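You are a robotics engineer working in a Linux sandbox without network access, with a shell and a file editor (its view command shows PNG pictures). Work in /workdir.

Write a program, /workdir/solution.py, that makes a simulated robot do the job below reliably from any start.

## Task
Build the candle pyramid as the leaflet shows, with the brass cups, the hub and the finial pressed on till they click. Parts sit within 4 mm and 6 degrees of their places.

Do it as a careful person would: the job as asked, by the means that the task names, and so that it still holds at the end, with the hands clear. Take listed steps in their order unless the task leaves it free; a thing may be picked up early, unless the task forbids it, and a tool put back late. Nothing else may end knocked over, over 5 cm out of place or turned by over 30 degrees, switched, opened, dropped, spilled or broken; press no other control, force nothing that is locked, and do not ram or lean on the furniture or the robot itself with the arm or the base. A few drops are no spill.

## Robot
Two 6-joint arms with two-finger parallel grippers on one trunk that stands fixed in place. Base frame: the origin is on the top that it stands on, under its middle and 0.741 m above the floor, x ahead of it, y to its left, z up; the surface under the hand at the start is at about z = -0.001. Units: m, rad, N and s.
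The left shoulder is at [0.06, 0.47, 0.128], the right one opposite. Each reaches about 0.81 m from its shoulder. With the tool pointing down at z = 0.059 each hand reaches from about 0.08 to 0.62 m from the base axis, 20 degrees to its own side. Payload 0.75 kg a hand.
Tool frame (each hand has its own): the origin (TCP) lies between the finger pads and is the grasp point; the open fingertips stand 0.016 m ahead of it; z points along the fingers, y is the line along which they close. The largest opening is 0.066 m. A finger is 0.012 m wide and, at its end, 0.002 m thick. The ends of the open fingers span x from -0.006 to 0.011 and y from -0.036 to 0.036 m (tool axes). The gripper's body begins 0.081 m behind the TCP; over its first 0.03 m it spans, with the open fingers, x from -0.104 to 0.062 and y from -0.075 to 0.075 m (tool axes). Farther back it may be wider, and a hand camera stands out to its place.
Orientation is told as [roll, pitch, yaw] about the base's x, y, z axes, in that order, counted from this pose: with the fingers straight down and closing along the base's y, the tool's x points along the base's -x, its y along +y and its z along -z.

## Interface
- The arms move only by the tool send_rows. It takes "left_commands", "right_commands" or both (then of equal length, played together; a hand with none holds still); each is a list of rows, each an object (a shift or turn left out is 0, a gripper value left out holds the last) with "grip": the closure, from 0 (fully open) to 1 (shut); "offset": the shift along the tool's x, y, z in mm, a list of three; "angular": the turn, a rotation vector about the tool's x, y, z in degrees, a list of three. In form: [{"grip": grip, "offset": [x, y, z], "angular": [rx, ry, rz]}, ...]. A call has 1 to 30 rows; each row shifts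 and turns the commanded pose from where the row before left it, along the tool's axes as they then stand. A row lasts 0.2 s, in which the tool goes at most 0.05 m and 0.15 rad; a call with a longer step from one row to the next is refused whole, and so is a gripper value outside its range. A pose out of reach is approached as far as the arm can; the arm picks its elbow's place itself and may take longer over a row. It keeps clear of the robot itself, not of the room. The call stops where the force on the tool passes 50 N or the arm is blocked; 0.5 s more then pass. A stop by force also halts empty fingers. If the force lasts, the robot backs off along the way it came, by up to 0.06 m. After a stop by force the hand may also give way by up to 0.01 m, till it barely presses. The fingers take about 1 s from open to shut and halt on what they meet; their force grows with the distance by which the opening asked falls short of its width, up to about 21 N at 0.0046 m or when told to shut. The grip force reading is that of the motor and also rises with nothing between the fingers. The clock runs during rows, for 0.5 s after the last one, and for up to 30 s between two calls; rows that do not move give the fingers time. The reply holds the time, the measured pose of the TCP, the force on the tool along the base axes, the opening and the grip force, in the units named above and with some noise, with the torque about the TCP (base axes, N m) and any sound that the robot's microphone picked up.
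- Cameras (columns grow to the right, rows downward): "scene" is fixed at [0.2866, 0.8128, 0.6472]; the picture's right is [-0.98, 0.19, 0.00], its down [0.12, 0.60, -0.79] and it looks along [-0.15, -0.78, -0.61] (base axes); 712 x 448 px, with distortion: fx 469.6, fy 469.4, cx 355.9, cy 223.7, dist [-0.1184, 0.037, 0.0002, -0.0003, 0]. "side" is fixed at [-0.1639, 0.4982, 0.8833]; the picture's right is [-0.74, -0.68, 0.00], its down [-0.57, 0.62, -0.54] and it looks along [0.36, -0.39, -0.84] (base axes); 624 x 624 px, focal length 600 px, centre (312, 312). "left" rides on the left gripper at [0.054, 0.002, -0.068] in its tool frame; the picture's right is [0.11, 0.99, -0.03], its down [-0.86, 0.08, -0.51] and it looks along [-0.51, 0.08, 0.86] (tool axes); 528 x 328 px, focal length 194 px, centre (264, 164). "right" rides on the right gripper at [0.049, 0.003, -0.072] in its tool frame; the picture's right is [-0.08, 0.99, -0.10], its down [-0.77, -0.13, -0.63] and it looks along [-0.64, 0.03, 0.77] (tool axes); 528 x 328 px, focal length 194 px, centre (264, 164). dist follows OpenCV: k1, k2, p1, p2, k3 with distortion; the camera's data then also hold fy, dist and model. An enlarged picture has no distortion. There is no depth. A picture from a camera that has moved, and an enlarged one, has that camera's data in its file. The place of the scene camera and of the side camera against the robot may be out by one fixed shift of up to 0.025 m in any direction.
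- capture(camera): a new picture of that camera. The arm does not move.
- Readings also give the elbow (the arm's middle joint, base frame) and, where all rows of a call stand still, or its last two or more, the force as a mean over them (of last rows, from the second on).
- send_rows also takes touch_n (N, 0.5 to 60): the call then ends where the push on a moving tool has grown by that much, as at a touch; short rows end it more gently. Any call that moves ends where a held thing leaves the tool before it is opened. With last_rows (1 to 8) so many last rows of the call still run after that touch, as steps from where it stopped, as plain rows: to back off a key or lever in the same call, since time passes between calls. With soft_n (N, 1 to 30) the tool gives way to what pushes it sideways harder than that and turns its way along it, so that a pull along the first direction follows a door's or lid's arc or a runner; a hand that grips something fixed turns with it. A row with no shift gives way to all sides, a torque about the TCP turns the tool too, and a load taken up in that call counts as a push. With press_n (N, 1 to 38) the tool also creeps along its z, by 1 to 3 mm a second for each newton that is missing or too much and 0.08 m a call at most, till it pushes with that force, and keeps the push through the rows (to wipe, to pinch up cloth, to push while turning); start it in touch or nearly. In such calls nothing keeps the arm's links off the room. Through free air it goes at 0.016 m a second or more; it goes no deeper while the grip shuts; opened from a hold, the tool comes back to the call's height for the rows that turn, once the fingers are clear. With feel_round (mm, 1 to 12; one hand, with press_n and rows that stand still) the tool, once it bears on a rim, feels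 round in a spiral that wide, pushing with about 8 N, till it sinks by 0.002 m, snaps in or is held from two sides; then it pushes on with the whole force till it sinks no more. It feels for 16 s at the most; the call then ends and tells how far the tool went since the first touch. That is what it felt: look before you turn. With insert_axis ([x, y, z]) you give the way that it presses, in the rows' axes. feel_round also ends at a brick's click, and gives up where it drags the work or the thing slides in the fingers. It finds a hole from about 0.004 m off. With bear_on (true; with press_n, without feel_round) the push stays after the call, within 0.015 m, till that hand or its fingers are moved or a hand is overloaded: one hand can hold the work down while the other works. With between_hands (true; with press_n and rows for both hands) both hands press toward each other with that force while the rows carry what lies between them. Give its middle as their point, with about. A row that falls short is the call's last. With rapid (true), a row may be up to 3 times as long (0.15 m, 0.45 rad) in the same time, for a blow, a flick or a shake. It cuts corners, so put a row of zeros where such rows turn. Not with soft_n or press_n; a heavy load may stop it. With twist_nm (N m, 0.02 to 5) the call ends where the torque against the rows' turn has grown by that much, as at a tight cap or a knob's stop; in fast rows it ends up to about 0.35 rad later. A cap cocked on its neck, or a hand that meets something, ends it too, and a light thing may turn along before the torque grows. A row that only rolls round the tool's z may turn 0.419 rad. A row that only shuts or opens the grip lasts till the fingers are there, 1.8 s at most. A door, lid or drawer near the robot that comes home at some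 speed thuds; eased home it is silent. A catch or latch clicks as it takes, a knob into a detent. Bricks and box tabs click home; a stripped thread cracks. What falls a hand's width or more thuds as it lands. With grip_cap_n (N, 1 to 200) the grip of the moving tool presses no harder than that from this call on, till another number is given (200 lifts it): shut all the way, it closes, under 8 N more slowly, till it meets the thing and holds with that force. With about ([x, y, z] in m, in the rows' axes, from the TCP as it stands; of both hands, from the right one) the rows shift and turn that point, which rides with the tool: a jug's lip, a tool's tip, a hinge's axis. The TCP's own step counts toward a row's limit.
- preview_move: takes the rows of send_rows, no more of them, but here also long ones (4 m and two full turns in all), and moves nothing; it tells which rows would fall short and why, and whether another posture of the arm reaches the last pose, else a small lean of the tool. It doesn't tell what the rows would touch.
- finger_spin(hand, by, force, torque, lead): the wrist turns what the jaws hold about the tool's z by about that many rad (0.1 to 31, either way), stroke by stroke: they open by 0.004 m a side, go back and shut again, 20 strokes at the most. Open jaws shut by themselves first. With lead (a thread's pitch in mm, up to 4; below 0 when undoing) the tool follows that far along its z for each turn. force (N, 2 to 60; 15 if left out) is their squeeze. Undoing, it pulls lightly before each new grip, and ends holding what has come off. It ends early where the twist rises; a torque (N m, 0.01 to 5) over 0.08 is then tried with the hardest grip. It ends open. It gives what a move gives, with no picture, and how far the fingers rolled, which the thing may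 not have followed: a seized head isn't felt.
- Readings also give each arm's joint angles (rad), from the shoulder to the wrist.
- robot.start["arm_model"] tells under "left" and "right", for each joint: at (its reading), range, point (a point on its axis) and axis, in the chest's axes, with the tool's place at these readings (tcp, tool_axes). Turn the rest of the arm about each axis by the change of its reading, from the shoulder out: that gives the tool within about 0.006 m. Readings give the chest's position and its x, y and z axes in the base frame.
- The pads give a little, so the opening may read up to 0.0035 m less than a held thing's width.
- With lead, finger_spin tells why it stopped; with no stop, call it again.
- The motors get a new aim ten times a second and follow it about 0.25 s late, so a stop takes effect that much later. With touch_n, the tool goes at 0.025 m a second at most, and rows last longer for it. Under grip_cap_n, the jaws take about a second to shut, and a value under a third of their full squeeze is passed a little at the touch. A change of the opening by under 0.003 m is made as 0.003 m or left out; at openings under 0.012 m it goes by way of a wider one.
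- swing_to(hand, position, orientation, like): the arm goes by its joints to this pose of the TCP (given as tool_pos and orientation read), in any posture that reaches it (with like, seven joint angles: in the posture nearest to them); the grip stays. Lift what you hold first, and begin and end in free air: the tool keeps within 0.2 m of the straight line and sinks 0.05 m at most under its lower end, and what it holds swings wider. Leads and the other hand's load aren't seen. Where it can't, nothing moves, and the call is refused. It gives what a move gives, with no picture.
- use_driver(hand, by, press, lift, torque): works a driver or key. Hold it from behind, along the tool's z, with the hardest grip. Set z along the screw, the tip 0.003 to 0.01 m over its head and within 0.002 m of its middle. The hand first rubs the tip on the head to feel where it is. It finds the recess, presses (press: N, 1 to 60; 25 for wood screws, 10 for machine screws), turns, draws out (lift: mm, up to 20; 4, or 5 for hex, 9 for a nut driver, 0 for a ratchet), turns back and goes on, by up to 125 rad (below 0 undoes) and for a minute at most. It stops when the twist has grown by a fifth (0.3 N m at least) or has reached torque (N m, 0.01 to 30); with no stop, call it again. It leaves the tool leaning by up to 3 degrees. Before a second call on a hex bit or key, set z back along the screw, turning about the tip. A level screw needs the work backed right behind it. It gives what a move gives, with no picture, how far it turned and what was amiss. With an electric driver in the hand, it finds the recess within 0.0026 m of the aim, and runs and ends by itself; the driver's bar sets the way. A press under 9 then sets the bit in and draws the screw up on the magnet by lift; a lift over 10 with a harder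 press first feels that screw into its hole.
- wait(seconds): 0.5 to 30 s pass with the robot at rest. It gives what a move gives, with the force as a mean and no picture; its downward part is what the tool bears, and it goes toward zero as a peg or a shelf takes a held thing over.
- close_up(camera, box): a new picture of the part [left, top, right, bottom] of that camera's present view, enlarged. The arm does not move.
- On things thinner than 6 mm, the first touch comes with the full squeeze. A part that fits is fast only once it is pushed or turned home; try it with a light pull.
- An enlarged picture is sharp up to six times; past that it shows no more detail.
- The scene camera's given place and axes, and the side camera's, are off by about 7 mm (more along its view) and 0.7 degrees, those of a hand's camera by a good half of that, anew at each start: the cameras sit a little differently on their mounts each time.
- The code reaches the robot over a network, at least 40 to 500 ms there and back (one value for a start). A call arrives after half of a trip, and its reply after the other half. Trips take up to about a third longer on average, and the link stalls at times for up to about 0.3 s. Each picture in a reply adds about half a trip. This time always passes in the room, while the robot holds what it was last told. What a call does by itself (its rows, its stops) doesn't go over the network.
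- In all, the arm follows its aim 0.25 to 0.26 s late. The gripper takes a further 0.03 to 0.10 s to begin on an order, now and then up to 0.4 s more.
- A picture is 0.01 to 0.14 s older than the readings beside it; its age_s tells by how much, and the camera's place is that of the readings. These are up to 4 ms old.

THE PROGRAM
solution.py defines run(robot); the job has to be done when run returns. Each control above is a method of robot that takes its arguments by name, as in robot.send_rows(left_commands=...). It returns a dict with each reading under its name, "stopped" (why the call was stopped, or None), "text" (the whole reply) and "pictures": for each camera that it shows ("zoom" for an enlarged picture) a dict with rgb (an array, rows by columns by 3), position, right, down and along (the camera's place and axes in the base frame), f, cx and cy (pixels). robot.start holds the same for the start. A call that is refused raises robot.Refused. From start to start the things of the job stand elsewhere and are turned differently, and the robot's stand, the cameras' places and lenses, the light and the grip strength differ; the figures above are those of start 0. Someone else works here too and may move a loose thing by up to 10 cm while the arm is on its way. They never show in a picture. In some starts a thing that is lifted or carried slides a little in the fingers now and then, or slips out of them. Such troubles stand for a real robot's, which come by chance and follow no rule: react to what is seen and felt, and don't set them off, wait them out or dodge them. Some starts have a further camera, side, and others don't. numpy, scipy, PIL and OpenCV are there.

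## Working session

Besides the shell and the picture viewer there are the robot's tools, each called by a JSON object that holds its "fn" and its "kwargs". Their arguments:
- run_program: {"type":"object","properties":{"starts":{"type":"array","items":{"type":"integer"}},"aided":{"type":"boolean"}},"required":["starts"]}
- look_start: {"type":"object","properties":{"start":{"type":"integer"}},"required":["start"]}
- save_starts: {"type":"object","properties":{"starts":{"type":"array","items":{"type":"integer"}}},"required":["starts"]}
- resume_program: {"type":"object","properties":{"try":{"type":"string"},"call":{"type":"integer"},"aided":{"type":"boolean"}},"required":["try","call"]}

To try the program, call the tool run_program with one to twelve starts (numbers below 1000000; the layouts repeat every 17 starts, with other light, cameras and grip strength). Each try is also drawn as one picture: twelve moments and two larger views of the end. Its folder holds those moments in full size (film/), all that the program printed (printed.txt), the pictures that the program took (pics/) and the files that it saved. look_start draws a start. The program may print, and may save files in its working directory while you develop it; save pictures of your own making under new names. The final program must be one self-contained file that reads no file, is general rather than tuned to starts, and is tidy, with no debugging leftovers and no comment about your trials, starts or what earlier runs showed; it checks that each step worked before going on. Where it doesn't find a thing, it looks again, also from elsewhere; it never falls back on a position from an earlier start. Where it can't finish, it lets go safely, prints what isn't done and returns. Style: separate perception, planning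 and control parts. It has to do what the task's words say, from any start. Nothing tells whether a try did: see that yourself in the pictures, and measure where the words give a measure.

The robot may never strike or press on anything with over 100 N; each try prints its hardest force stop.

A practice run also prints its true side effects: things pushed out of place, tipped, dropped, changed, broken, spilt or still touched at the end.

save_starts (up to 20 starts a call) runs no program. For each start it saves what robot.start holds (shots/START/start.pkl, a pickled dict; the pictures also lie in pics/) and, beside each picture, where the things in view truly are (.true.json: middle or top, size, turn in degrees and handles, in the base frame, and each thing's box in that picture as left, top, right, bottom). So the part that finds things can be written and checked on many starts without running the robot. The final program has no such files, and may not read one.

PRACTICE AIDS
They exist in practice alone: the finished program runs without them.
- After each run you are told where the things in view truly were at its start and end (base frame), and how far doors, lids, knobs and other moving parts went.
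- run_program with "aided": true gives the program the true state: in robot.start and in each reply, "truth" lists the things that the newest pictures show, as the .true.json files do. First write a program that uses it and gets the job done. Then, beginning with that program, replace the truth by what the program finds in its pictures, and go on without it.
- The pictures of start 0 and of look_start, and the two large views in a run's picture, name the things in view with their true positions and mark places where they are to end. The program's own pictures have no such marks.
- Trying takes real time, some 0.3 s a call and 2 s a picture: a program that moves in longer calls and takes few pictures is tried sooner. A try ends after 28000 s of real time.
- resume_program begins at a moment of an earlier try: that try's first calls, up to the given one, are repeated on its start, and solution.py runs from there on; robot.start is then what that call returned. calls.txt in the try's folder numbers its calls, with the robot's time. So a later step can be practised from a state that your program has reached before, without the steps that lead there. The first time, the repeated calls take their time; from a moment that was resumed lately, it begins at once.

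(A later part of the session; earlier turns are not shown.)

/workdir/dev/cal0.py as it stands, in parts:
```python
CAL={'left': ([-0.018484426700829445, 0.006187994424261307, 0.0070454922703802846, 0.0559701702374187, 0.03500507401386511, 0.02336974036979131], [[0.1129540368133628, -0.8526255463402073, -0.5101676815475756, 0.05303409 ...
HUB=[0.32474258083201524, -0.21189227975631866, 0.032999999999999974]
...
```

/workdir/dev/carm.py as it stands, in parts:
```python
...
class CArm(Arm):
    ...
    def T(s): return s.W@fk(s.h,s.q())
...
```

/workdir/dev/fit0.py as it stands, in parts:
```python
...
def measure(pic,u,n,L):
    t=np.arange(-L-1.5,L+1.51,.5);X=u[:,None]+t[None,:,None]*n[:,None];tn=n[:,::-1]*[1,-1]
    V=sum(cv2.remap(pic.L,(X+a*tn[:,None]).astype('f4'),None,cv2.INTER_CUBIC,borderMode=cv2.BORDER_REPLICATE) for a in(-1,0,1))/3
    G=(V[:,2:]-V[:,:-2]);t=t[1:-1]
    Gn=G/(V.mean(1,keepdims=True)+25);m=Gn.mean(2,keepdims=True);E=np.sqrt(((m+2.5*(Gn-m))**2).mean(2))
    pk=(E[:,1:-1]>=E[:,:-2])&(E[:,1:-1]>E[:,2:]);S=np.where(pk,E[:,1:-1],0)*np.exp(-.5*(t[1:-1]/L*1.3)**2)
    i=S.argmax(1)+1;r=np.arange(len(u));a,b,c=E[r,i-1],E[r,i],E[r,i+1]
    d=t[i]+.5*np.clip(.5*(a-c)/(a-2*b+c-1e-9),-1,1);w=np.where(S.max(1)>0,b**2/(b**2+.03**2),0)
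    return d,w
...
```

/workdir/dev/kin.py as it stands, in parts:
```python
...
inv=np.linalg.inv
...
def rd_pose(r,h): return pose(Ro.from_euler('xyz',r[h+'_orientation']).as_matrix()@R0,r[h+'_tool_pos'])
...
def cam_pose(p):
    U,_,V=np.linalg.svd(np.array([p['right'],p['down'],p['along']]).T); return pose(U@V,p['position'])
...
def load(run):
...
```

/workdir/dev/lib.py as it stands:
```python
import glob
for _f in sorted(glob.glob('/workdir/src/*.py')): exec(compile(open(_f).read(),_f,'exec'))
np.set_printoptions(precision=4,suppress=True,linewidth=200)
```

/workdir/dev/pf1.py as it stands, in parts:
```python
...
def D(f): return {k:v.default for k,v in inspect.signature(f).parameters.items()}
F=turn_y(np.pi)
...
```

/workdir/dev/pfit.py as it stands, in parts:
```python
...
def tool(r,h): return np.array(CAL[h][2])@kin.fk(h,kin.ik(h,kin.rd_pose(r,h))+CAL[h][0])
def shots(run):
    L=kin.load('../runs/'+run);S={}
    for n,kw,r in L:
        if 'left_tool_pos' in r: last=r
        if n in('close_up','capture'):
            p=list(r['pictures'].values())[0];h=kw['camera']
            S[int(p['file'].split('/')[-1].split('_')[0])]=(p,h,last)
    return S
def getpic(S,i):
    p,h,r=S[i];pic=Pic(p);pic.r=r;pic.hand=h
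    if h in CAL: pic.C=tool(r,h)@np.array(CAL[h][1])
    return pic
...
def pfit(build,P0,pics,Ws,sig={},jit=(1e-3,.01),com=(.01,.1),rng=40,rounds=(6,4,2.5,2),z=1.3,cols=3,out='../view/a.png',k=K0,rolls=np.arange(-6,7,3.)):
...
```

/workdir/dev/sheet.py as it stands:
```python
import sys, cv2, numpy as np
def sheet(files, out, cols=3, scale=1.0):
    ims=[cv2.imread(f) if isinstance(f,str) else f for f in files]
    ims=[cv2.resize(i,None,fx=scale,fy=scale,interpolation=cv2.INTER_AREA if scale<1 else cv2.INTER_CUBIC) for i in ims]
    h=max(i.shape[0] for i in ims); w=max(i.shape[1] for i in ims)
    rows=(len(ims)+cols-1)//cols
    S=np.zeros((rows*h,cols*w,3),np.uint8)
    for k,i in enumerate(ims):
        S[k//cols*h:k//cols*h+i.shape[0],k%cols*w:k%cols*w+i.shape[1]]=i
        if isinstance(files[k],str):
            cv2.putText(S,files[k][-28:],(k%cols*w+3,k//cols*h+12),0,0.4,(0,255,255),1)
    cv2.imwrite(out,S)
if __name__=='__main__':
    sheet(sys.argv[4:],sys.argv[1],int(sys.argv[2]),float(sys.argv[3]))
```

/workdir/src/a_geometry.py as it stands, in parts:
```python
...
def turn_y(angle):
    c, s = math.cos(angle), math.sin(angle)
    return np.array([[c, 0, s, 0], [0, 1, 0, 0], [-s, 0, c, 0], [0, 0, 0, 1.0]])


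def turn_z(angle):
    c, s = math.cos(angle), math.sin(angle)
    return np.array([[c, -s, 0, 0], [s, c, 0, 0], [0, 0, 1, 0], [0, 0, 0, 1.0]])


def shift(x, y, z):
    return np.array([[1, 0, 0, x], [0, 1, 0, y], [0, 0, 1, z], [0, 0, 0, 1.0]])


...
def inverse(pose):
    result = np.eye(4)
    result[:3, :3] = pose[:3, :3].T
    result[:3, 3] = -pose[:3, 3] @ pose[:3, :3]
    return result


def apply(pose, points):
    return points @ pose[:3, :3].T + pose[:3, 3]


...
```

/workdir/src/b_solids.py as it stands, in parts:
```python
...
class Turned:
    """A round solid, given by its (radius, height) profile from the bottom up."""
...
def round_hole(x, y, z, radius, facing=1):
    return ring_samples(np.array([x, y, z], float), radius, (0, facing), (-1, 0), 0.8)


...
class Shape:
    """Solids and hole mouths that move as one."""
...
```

View /workdir/view/a.png

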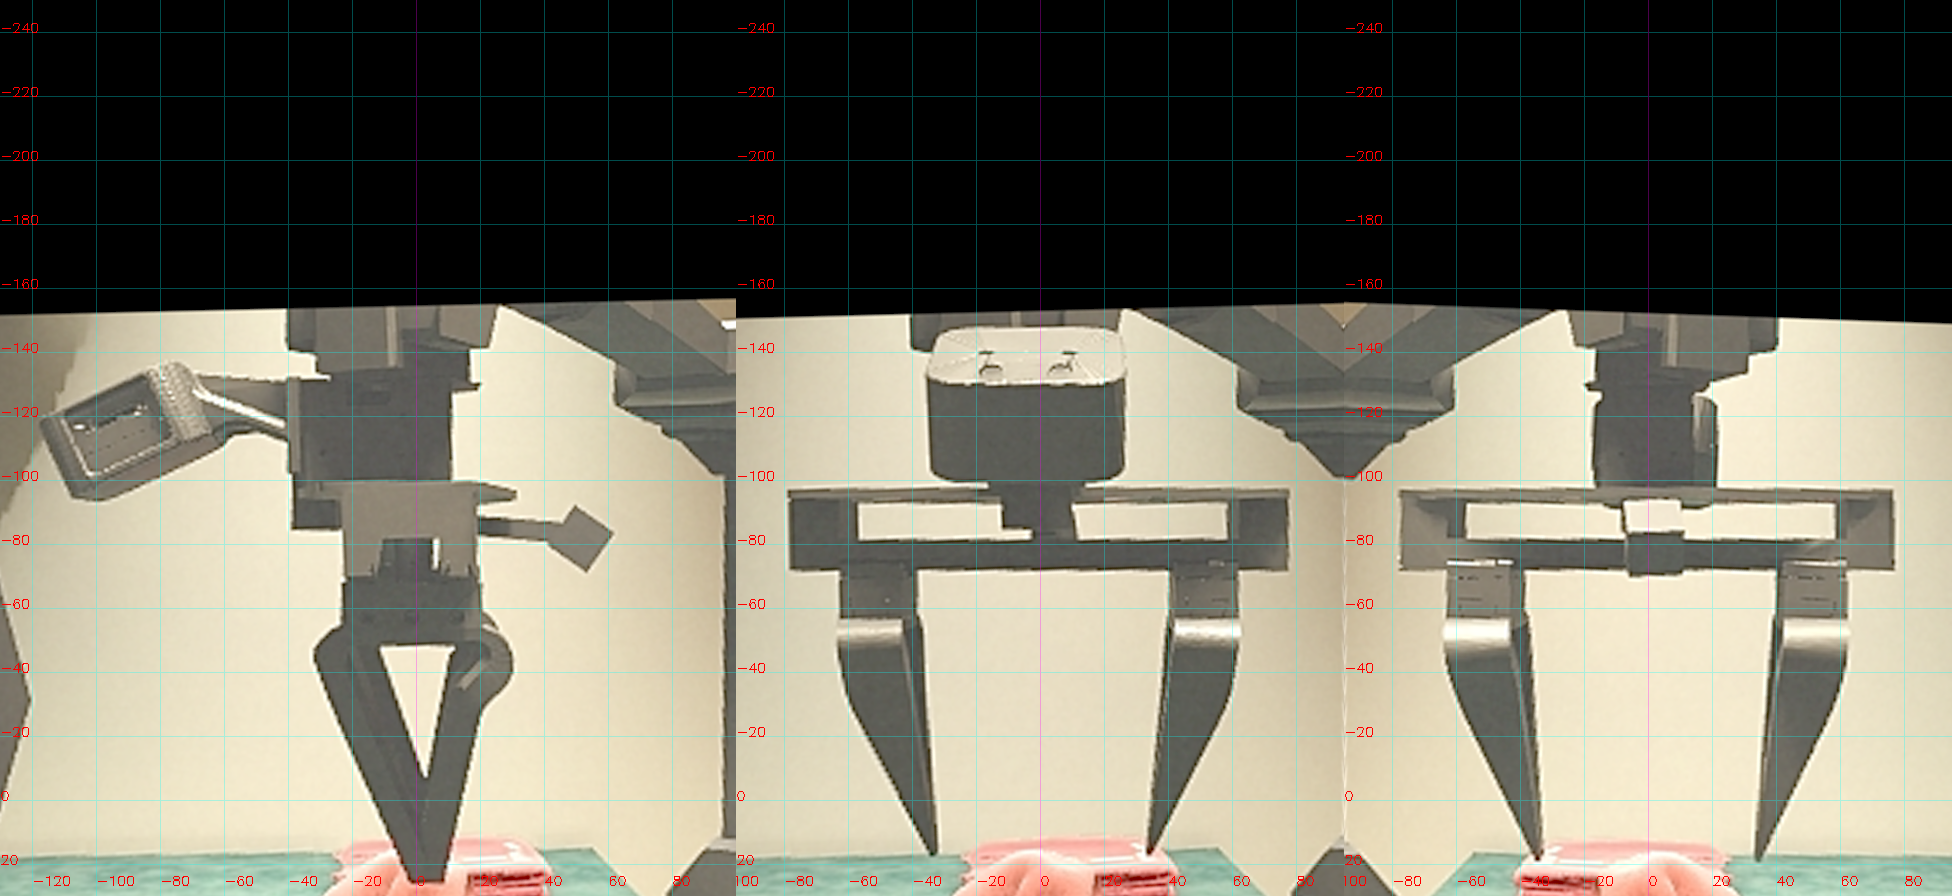

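```bash
cd /workdir/dev && cat > leaf.py <<'E'
from pfit import *
import json,glob
ims=[]
for s in range(17):
    st=pickle.load(open(f'../shots/{s}/start.pkl','rb'));T=json.load(open(glob.glob(f'../shots/{s}/pics/*scene.true.json')[0]));T=T if isinstance(T,list) else T['things'];b=T[0];best=None
    for c in('scene','side'):
        if c not in st['pictures']: continue
        p=st['pictures'][c];K=np.array([[p['f'],0,p['cx']-.5],[0,p.get('fy',p['f']),p['cy']-.5],[0,0,1]]);im=p['rgb'][...,::-1].copy()
        if 'dist' in p: im=cv2.undistort(im,K,np.array(p['dist']))
        C=kin.cam_pose(p);u=K@apply(inverse(C),np.array([b['centre'][0]+.19,b['centre'][1],.1]));u=(u[:2]/u[2]).astype(int)
        if not(5<u[0]<im.shape[1]-5 and 5<u[1]<im.shape[0]-5): continue
        g=im.min(2);th=np.percentile(g[u[1]-5:u[1]+6,u[0]-5:u[0]+6],90)*.86
        for k in cv2.findContours(cv2.morphologyEx((g>th).astype('u1'),cv2.MORPH_CLOSE,np.ones((3,3))),cv2.RETR_EXTERNAL,cv2.CHAIN_APPROX_NONE)[0]:
            if cv2.pointPolygonTest(k,(float(u[0]),float(u[1])),False)>0:
                q=cv2.approxPolyN(cv2.convexHull(k),4).reshape(4,2).astype(float);fill=cv2.contourArea(k)/cv2.contourArea(q.astype('f4'))
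                ok=fill>.93 and q.min()>2 and q[:,0].max()<im.shape[1]-3 and q[:,1].max()<im.shape[0]-3
                sc=cv2.contourArea(k)*(1 if ok else .01)
                if best is None or sc>best[0]: best=sc,q,im,K,C,ok
    if best is None: continue
    _,q,im,K,C,ok=best;d=np.c_[q,np.ones(4)]@np.linalg.inv(K).T@C[:3,:3].T;n=np.array([-.9,0,.43]);X=C[:3,3]+d*((np.array([b['centre'][0]+.19,b['centre'][1],.1])-C[:3,3])@n/(d@n))[:,None]
    o=np.argsort(X[:,2]);lo=o[:2][np.argsort(-X[o[:2],1])];hi=o[2:][np.argsort(-X[o[2:],1])];q=q[[hi[0],hi[1],lo[1],lo[0]]]
    ims.append(cv2.warpPerspective(im,cv2.getPerspectiveTransform(q.astype('f4'),np.float32([[0,0],[330,0],[330,250],[0,250]])),(330,250),flags=cv2.INTER_CUBIC))
    def f(x):
        W=shift(x[0],x[1],b['foot_top_z'][0]+.003)@turn_z(x[2])@turn_y(x[3]);Q=apply(inverse(C)@W,np.array([[0,x[4]/2,x[5]],[0,-x[4]/2,x[5]],[0,-x[4]/2,0],[0,x[4]/2,0]]))@K.T;return (Q[:,:2]/Q[:,2:]-q).ravel()
    x=least_squares(f,[.5,0,0,.4,.3,.2]).x
    print(s,ok,'k %.3f'%(b['size'][0]/.21),'pos',x[:2].round(3),'rel',(x[:2]-b['centre'][:2]).round(3),'yaw,lean',(x[2:4]/DEG).round(),'size',x[4:].round(3),[((inverse(kin.rd_pose(st,h))@kin.cam_pose(st['pictures'][h]))[:3,2:]*[1,1000]).T.round(1).tolist() for h in CAL][0])
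sheet.sheet(ims,'../view/a.png',6)
E
python3 leaf.py
```

```text
0 False k 0.967 pos [0.553 0.21 ] rel [0.159 0.151] yaw,lean [ -9. -26.] size [0.229 0.632] [[-0.5, 0.1, 0.9], [54.7, 2.3, -67.2]]
1 False k 1.048 pos [ 0.507 -0.038] rel [ 0.174 -0.051] yaw,lean [-3. 30.] size [0.438 0.311] [[-0.6, 0.0, 0.8], [48.1, -3.0, -69.3]]
2 False k 1.067 pos [1.236 0.95 ] rel [0.948 0.922] yaw,lean [-15.  87.] size [ 3.465 -1.338] [[-0.6, 0.1, 0.8], [58.2, -0.6, -71.9]]
3 False k 0.962 pos [0.346 0.031] rel [0.078 0.031] yaw,lean [-37.  60.] size [0.365 0.457] [[-0.6, 0.1, 0.8], [52.8, 1.9, -72.4]]
4 False k 0.924 pos [0.518 0.01 ] rel [ 0.147 -0.084] yaw,lean [-15.  34.] size [0.384 0.287] [[-0.6, -0.0, 0.8], [50.8, 2.6, -70.0]]
5 False k 1.057 pos [ 0.619 -0.577] rel [ 0.322 -0.63 ] yaw,lean [-9. 90.] size [ 2.249 -1.109] [[-0.6, 0.0, 0.8], [54.9, -5.1, -68.4]]
6 False k 1.014 pos [0.566 0.104] rel [0.18  0.049] yaw,lean [-0. 39.] size [0.454 0.277] [[-0.6, 0.1, 0.8], [54.4, -7.9, -70.3]]
7 False k 0.995 pos [0.489 0.02 ] rel [0.202 0.009] yaw,lean [-3. 35.] size [0.428 0.335] [[-0.5, 0.0, 0.9], [51.6, -9.0, -67.1]]
8 True k 0.986 pos [ 0.519 -0.035] rel [ 0.163 -0.002] yaw,lean [-8. 29.] size [0.428 0.306] [[-0.6, 0.1, 0.8], [50.7, -2.4, -69.0]]
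9 False k 0.929 pos [-0.078 -0.458] rel [-0.407 -0.502] yaw,lean [27. 90.] size [1.557 0.99 ] [[-0.5, 0.1, 0.9], [52.0, 2.1, -70.3]]
10 False k 0.986 pos [0.562 0.015] rel [ 0.157 -0.024] yaw,lean [-6. 30.] size [0.423 0.302] [[-0.5, 0.1, 0.8], [48.6, 0.4, -67.5]]
11 False k 1.019 pos [ 0.892 -0.356] rel [ 0.575 -0.38 ] yaw,lean [13. 53.] size [  1.249 -15.58 ] [[-0.6, -0.0, 0.8], [54.3, 1.3, -67.1]]
12 False k 0.990 pos [0.494 0.037] rel [0.134 0.041] yaw,lean [-21.  44.] size [0.399 0.344] [[-0.5, 0.0, 0.8], [54.2, 1.1, -72.1]]
13 False k 0.948 pos [-0.31   0.161] rel [-0.552  0.135] yaw,lean [-16.  71.] size [0.917 0.917] [[-0.5, -0.0, 0.9], [55.5, 2.5, -68.6]]
15 False k 0.948 pos [0.486 0.083] rel [0.116 0.047] yaw,lean [ 5. 37.] size [1.856 0.36 ] [[-0.6, 0.0, 0.8], [45.1, -6.1, -67.3]]
16 False k 1.057 pos [-0.133  0.572] rel [-0.361  0.532] yaw,lean [-29.  88.] size [1.784 1.194] [[-0.6, -0.0, 0.8], [53.2, 0.5, -71.6]]
```

View /workdir/view/a.png

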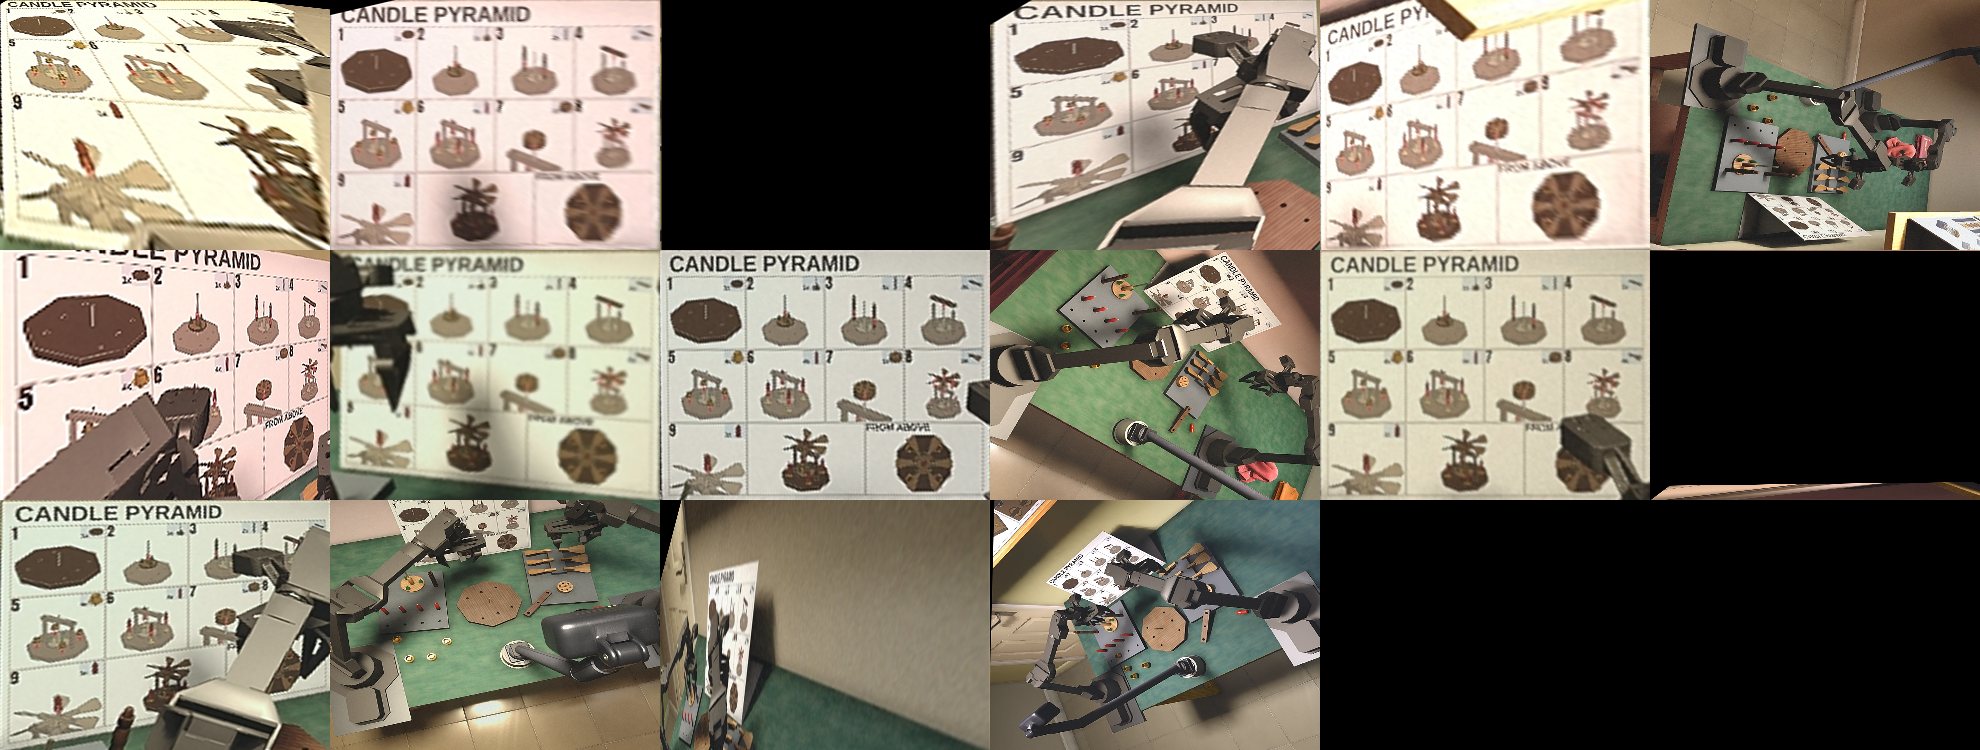

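```bash
cd /workdir
cd dev && cat > col.py <<'E'
from pfit import *
ims=[]
def ramp(v,a,b): return np.clip((v-a)/(b-a),0,1)
for s in range(17):
  st=pickle.load(open(f'../shots/{s}/start.pkl','rb'))
  for c in (('left','right')[s%2],):
    im=st['pictures'][c]['rgb'];g=cv2.GaussianBlur(im.astype('f4'),(0,0),.7)
    L=np.log(g+5);a=L[...,0]-L[...,1];b=L[...,1]-L[...,2]
    H=np.histogram2d(b.ravel(),a.ravel(),[164,164],[[-.5,1.5],[-.7,1.3]],weights=(g.mean(2)>60).ravel()*1.)[0];H=np.clip(np.log1p(H)*45,0,255).astype('u1')[::-1];H=cv2.cvtColor(H,cv2.COLOR_GRAY2BGR)
    for v in(0,.5,1): H[:,int((v+.7)*82),2]=160;H[163-int((v+.5)*82),:,2]=160
    ims.append(np.hstack([cv2.resize(im[...,::-1],None,fx=.5,fy=.5,interpolation=cv2.INTER_AREA),H]));print(s,np.percentile(g.reshape(-1,3),1,0).round(),end='; ')
sheet.sheet(ims[:16],'../view/a.png',4)
E
python3 col.py
```

```text
0 [42. 43. 39.]; 1 [27. 27. 27.]; 2 [28. 26. 26.]; 3 [34. 30. 28.]; 4 [29. 28. 26.]; 5 [35. 36. 34.]; 6 [27. 28. 28.]; 7 [26. 27. 27.]; 8 [29. 30. 29.]; 9 [30. 31. 31.]; 10 [34. 32. 31.]; 11 [30. 30. 30.]; 12 [38. 34. 37.]; 13 [33. 30. 27.]; 14 [31. 32. 29.]; 15 [31. 32. 30.]; 16 [34. 31. 32.]; 
```

View /workdir/view/a.png

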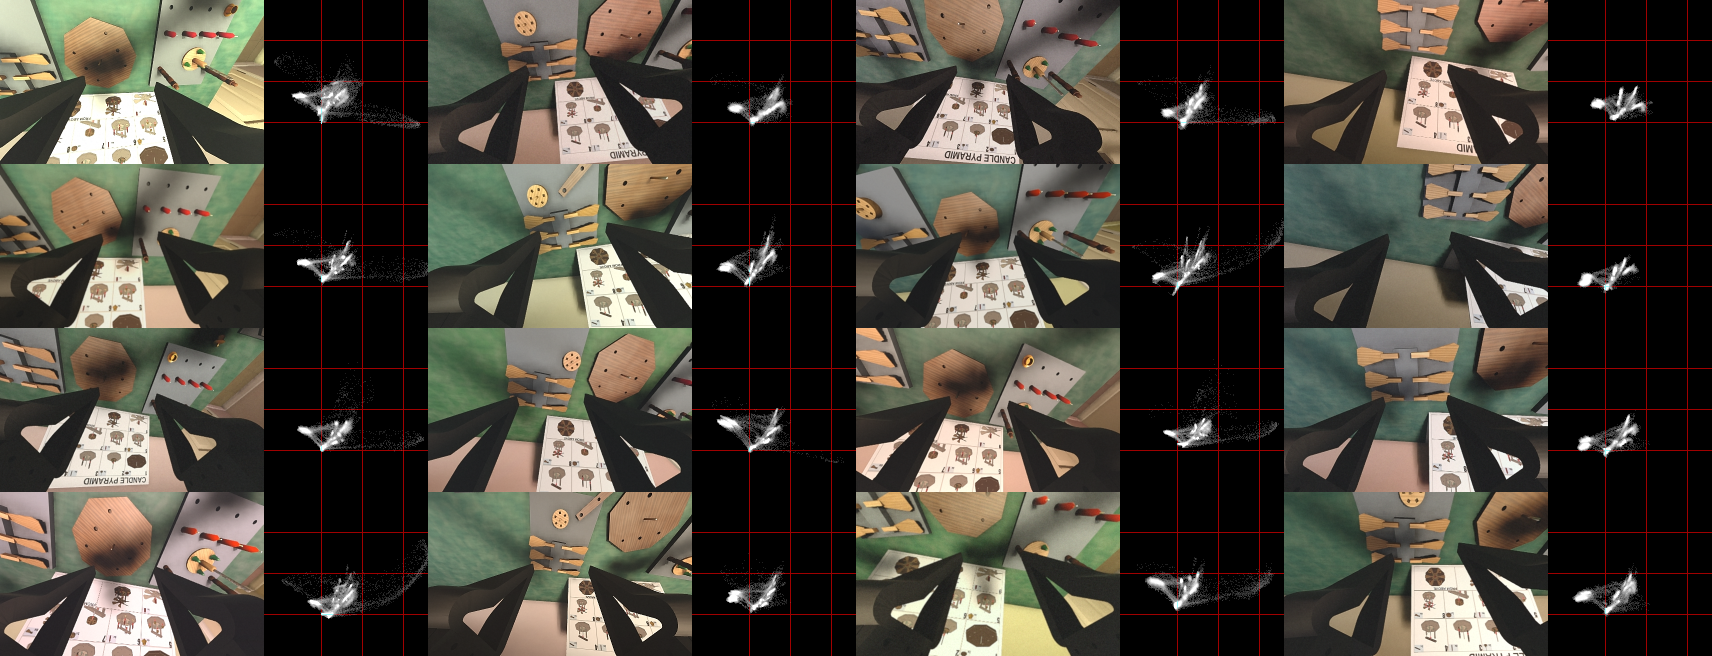

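```bash
cd /workdir/dev && sed -i 's/S=np.where(pk,E\[:,1:-1\],0)\*np.exp/S=np.where(pk,(E**2\/(E**2+.05**2)*E**.25)[:,1:-1],0)*np.exp/' fit0.py && cat > pf2.py <<'E'
from pf1 import *
S10=shots('010_start0');S9=shots('009_start0')
def tt(R=42,h=8,c=8.3,z1=60,c2=6,z2=64,r=3,top=145,bore=4):
    return Shape([Turned([(R,0),(R,h-1),(R-1,h)],0),Turned([(c,h),(c,z1),(c2,z2)],0),Turned([(r,z2),(r,top-1),(r-1,top)],0)],[round_hole(0,0,0,bore,-1)])
def cup(R=15,w=9.8,top=27,bore=8.2,floor=13,fl=13):
    return Shape([Turned([(2.9,0),(4,1.5),(4,9),(11,9),(R,12),(R,fl),(w,fl),(w,top)],0,step=.6)],[round_hole(0,0,top,bore)])
def beam(L=73,w=11,h=12,x=60,r=5.5,c=4.3):
    return Shape([box((-L,L),(-w,w),(0,h),0)],[round_hole(-x,0,h,r),round_hole(x,0,h,r),round_hole(0,0,h,c)])
def ltray(x0=-92,x1=150,y=125,h=18.6,dy=58,xc=-62,rc=4.5,rk=8,xp=115,yp=87):
    return Shape([box((x0,x1),(-y,y),(-h,0),0)],[round_hole(x,dy*i,0,r) for x,r in((0,rk),(xc,rc)) for i in(-1.5,-.5,.5,1.5)])
def rtray(x0=-210,x1=80,y=113,h=16,a0=-66,a1=66,b=26,t=19):
    return Shape([box((x0,x1),(-y,y),(-h,0),0),box((a0,a1),(-b,b),(0,t),0)])
ims=[]
pics=[getpic(S,i) for i in(109,111,113,116,118)];P=D(vane);P.update(z0=12,z1=25,b0=9,b1=21,b2=16,xa=32)
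ims+=pfit(vane,P,pics,[tool(p.r,'right')@F@shift(-.0137,0,-.033)@turn_y(.125) for p in pics],rounds=(4,2.5,2),z=1,rng=8,rolls=[0],sig=dict(t=.02))[0][:2]
pics=[getpic(S,i) for i in(198,200,202,205,207)];ims+=pfit(tt,D(tt),pics,[tool(p.r,'left')@F@shift(-.0025,0,-.143) for p in pics],z=1)[0][:1]
pics=[getpic(S10,8)];ims+=pfit(cup,D(cup),pics,[shift(.237,.413,.008)],z=1,com=(.001,.01),sig=dict(R=.01,fl=.01))[0]
pics=[getpic(S,i) for i in(23,25)];ims+=pfit(beam,D(beam),pics,[shift(.207,-.161,-.001)@turn_z(85*DEG)]*2,z=1,com=(.002,.01),sig=dict(L=.01))[0][1:]
pics=[getpic(S,30),getpic(S10,169)];P=D(hub);P.update(R=27,r=3,top=36)
ims+=pfit(hub,P,pics,[shift(HUB[0],HUB[1],.016)@turn_z(20*DEG)]*2,z=1,com=(.003,.2),sig=dict(R=.01),rolls=np.arange(-12,13,3.))[0][:1]
pics=[getpic(S,i) for i in(35,38,42)];ims+=pfit(ltray,D(ltray),pics,[shift(.3015,.332,.017)@turn_z(3*DEG)]*3,z=1,com=(.001,.01),rng=0,rounds=(20,12,8,5,3,2),sig=dict(x0=9,x1=9,y=9))[0]
pics=[getpic(S,i) for i in(5,7,11,15,20)];ims+=pfit(rtray,D(rtray),pics,[shift(.4467,-.1887,.016)@turn_z(1.2*DEG)]*5,z=1,com=(.001,.01),rng=0,rounds=(20,12,8,5,3,2),sig=dict(x0=9,x1=9,y=9,a0=5,a1=5,b=3,t=3))[0][::2]
sheet.sheet(ims,'../view/a.png',4)
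E
time python3 pf2.py
```

```text
{'pg': 3.01, 'tip': 2.01, 'ch': 1.42, 'z0': 11.85, 'z1': 24.71, 'x0': -4.56, 'x1': 34.22, 'w': 4.95, 'b0': 8.11, 'b1': 20.7, 'b2': 16.02, 'xa': 32.03, 'xb': 80.09, 'xc': 91.27, 't': 1.49, 'zc': 18.52, 'pitch': 28.71} common [-0.0807  0.1303 -0.034  -1.0238 -0.1707 -0.2558] q 0.59
{'R': 41.76, 'h': 7.66, 'c': 7.92, 'z1': 60.01, 'c2': 5.98, 'z2': 63.98, 'r': 3.04, 'top': 144.97, 'bore': 4.12} common [ 0.8084 -0.7393 -7.772  -0.1724 -0.163  -0.    ] q 0.47
{'R': 15.0, 'w': 9.84, 'top': 27.06, 'bore': 8.49, 'floor': 13.0, 'fl': 13.0} common [-0.1641  0.0823 -0.2766  0.0232 -0.0011  0.    ] q 0.81
{'L': 73.0, 'w': 11.05, 'h': 11.85, 'x': 59.99, 'r': 5.2, 'c': 3.97} common [ 0.4439 -0.0681 -0.356   0.1923  0.0283  0.1928] q 0.89Traceback (most recent call last):
  File "/workdir/dev/pf2.py", line 20, in <module>
    ims+=pfit(hub,P,pics,[shift(HUB[0],HUB[1],.016)@turn_z(20*DEG)]*2,z=1,com=(.003,.2),sig=dict(R=.01),rolls=np.arange(-12,13,3.))[0][:1]
                                ^^^
NameError: name 'HUB' is not defined. Did you mean: 'hub'?

real	0m6.900s
user	0m8.272s
sys	0m0.240s
```

View /workdir/view/a.png

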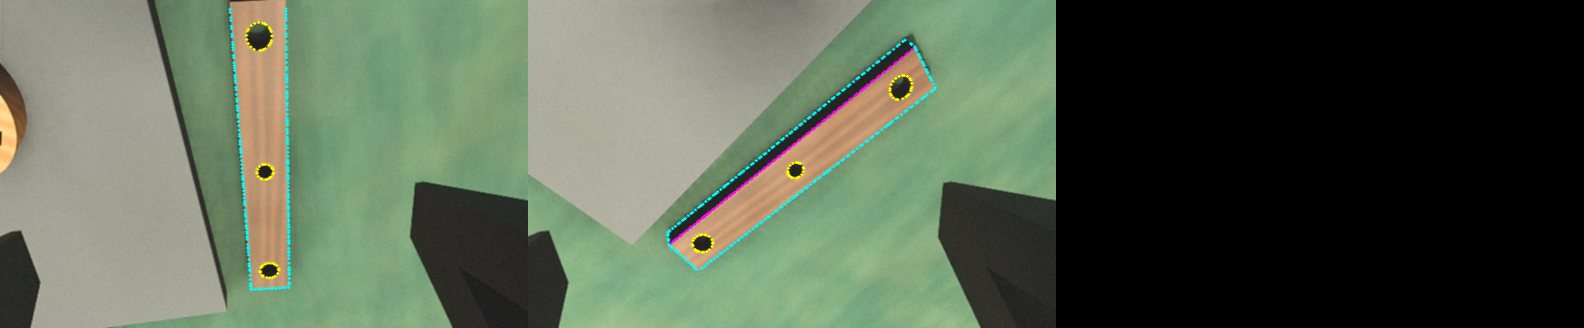

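```bash
cd /workdir/dev && sed -i '1a from cal0 import HUB' pf2.py && python3 pf2.py | tail -3
```

```text
{'R': 27.0, 'h': 17.65, 'r': 2.94, 'top': 36.09, 'rh': 18.02, 'a': 3.14, 'bore': 3.3} common [ 1.5228 -1.2217 -0.0513 -0.313   0.1713 12.1057] q 0.84
{'x0': -94.46, 'x1': 125.3, 'y': 114.34, 'h': 18.36, 'dy': 58.0, 'xc': -61.92, 'rc': 4.85, 'rk': 7.81, 'xp': 115.0, 'yp': 87.0} common [-0.1234  0.4787 -0.7082  0.0905 -0.0583  0.0929] q 0.61
{'x0': -212.95, 'x1': 69.46, 'y': 115.14, 'h': 16.36, 'a0': -64.82, 'a1': 68.18, 'b': 27.07, 't': 17.59} common [-0.0331  0.0617 -0.5464 -0.1391  0.0483  0.1067] q 0.49
```

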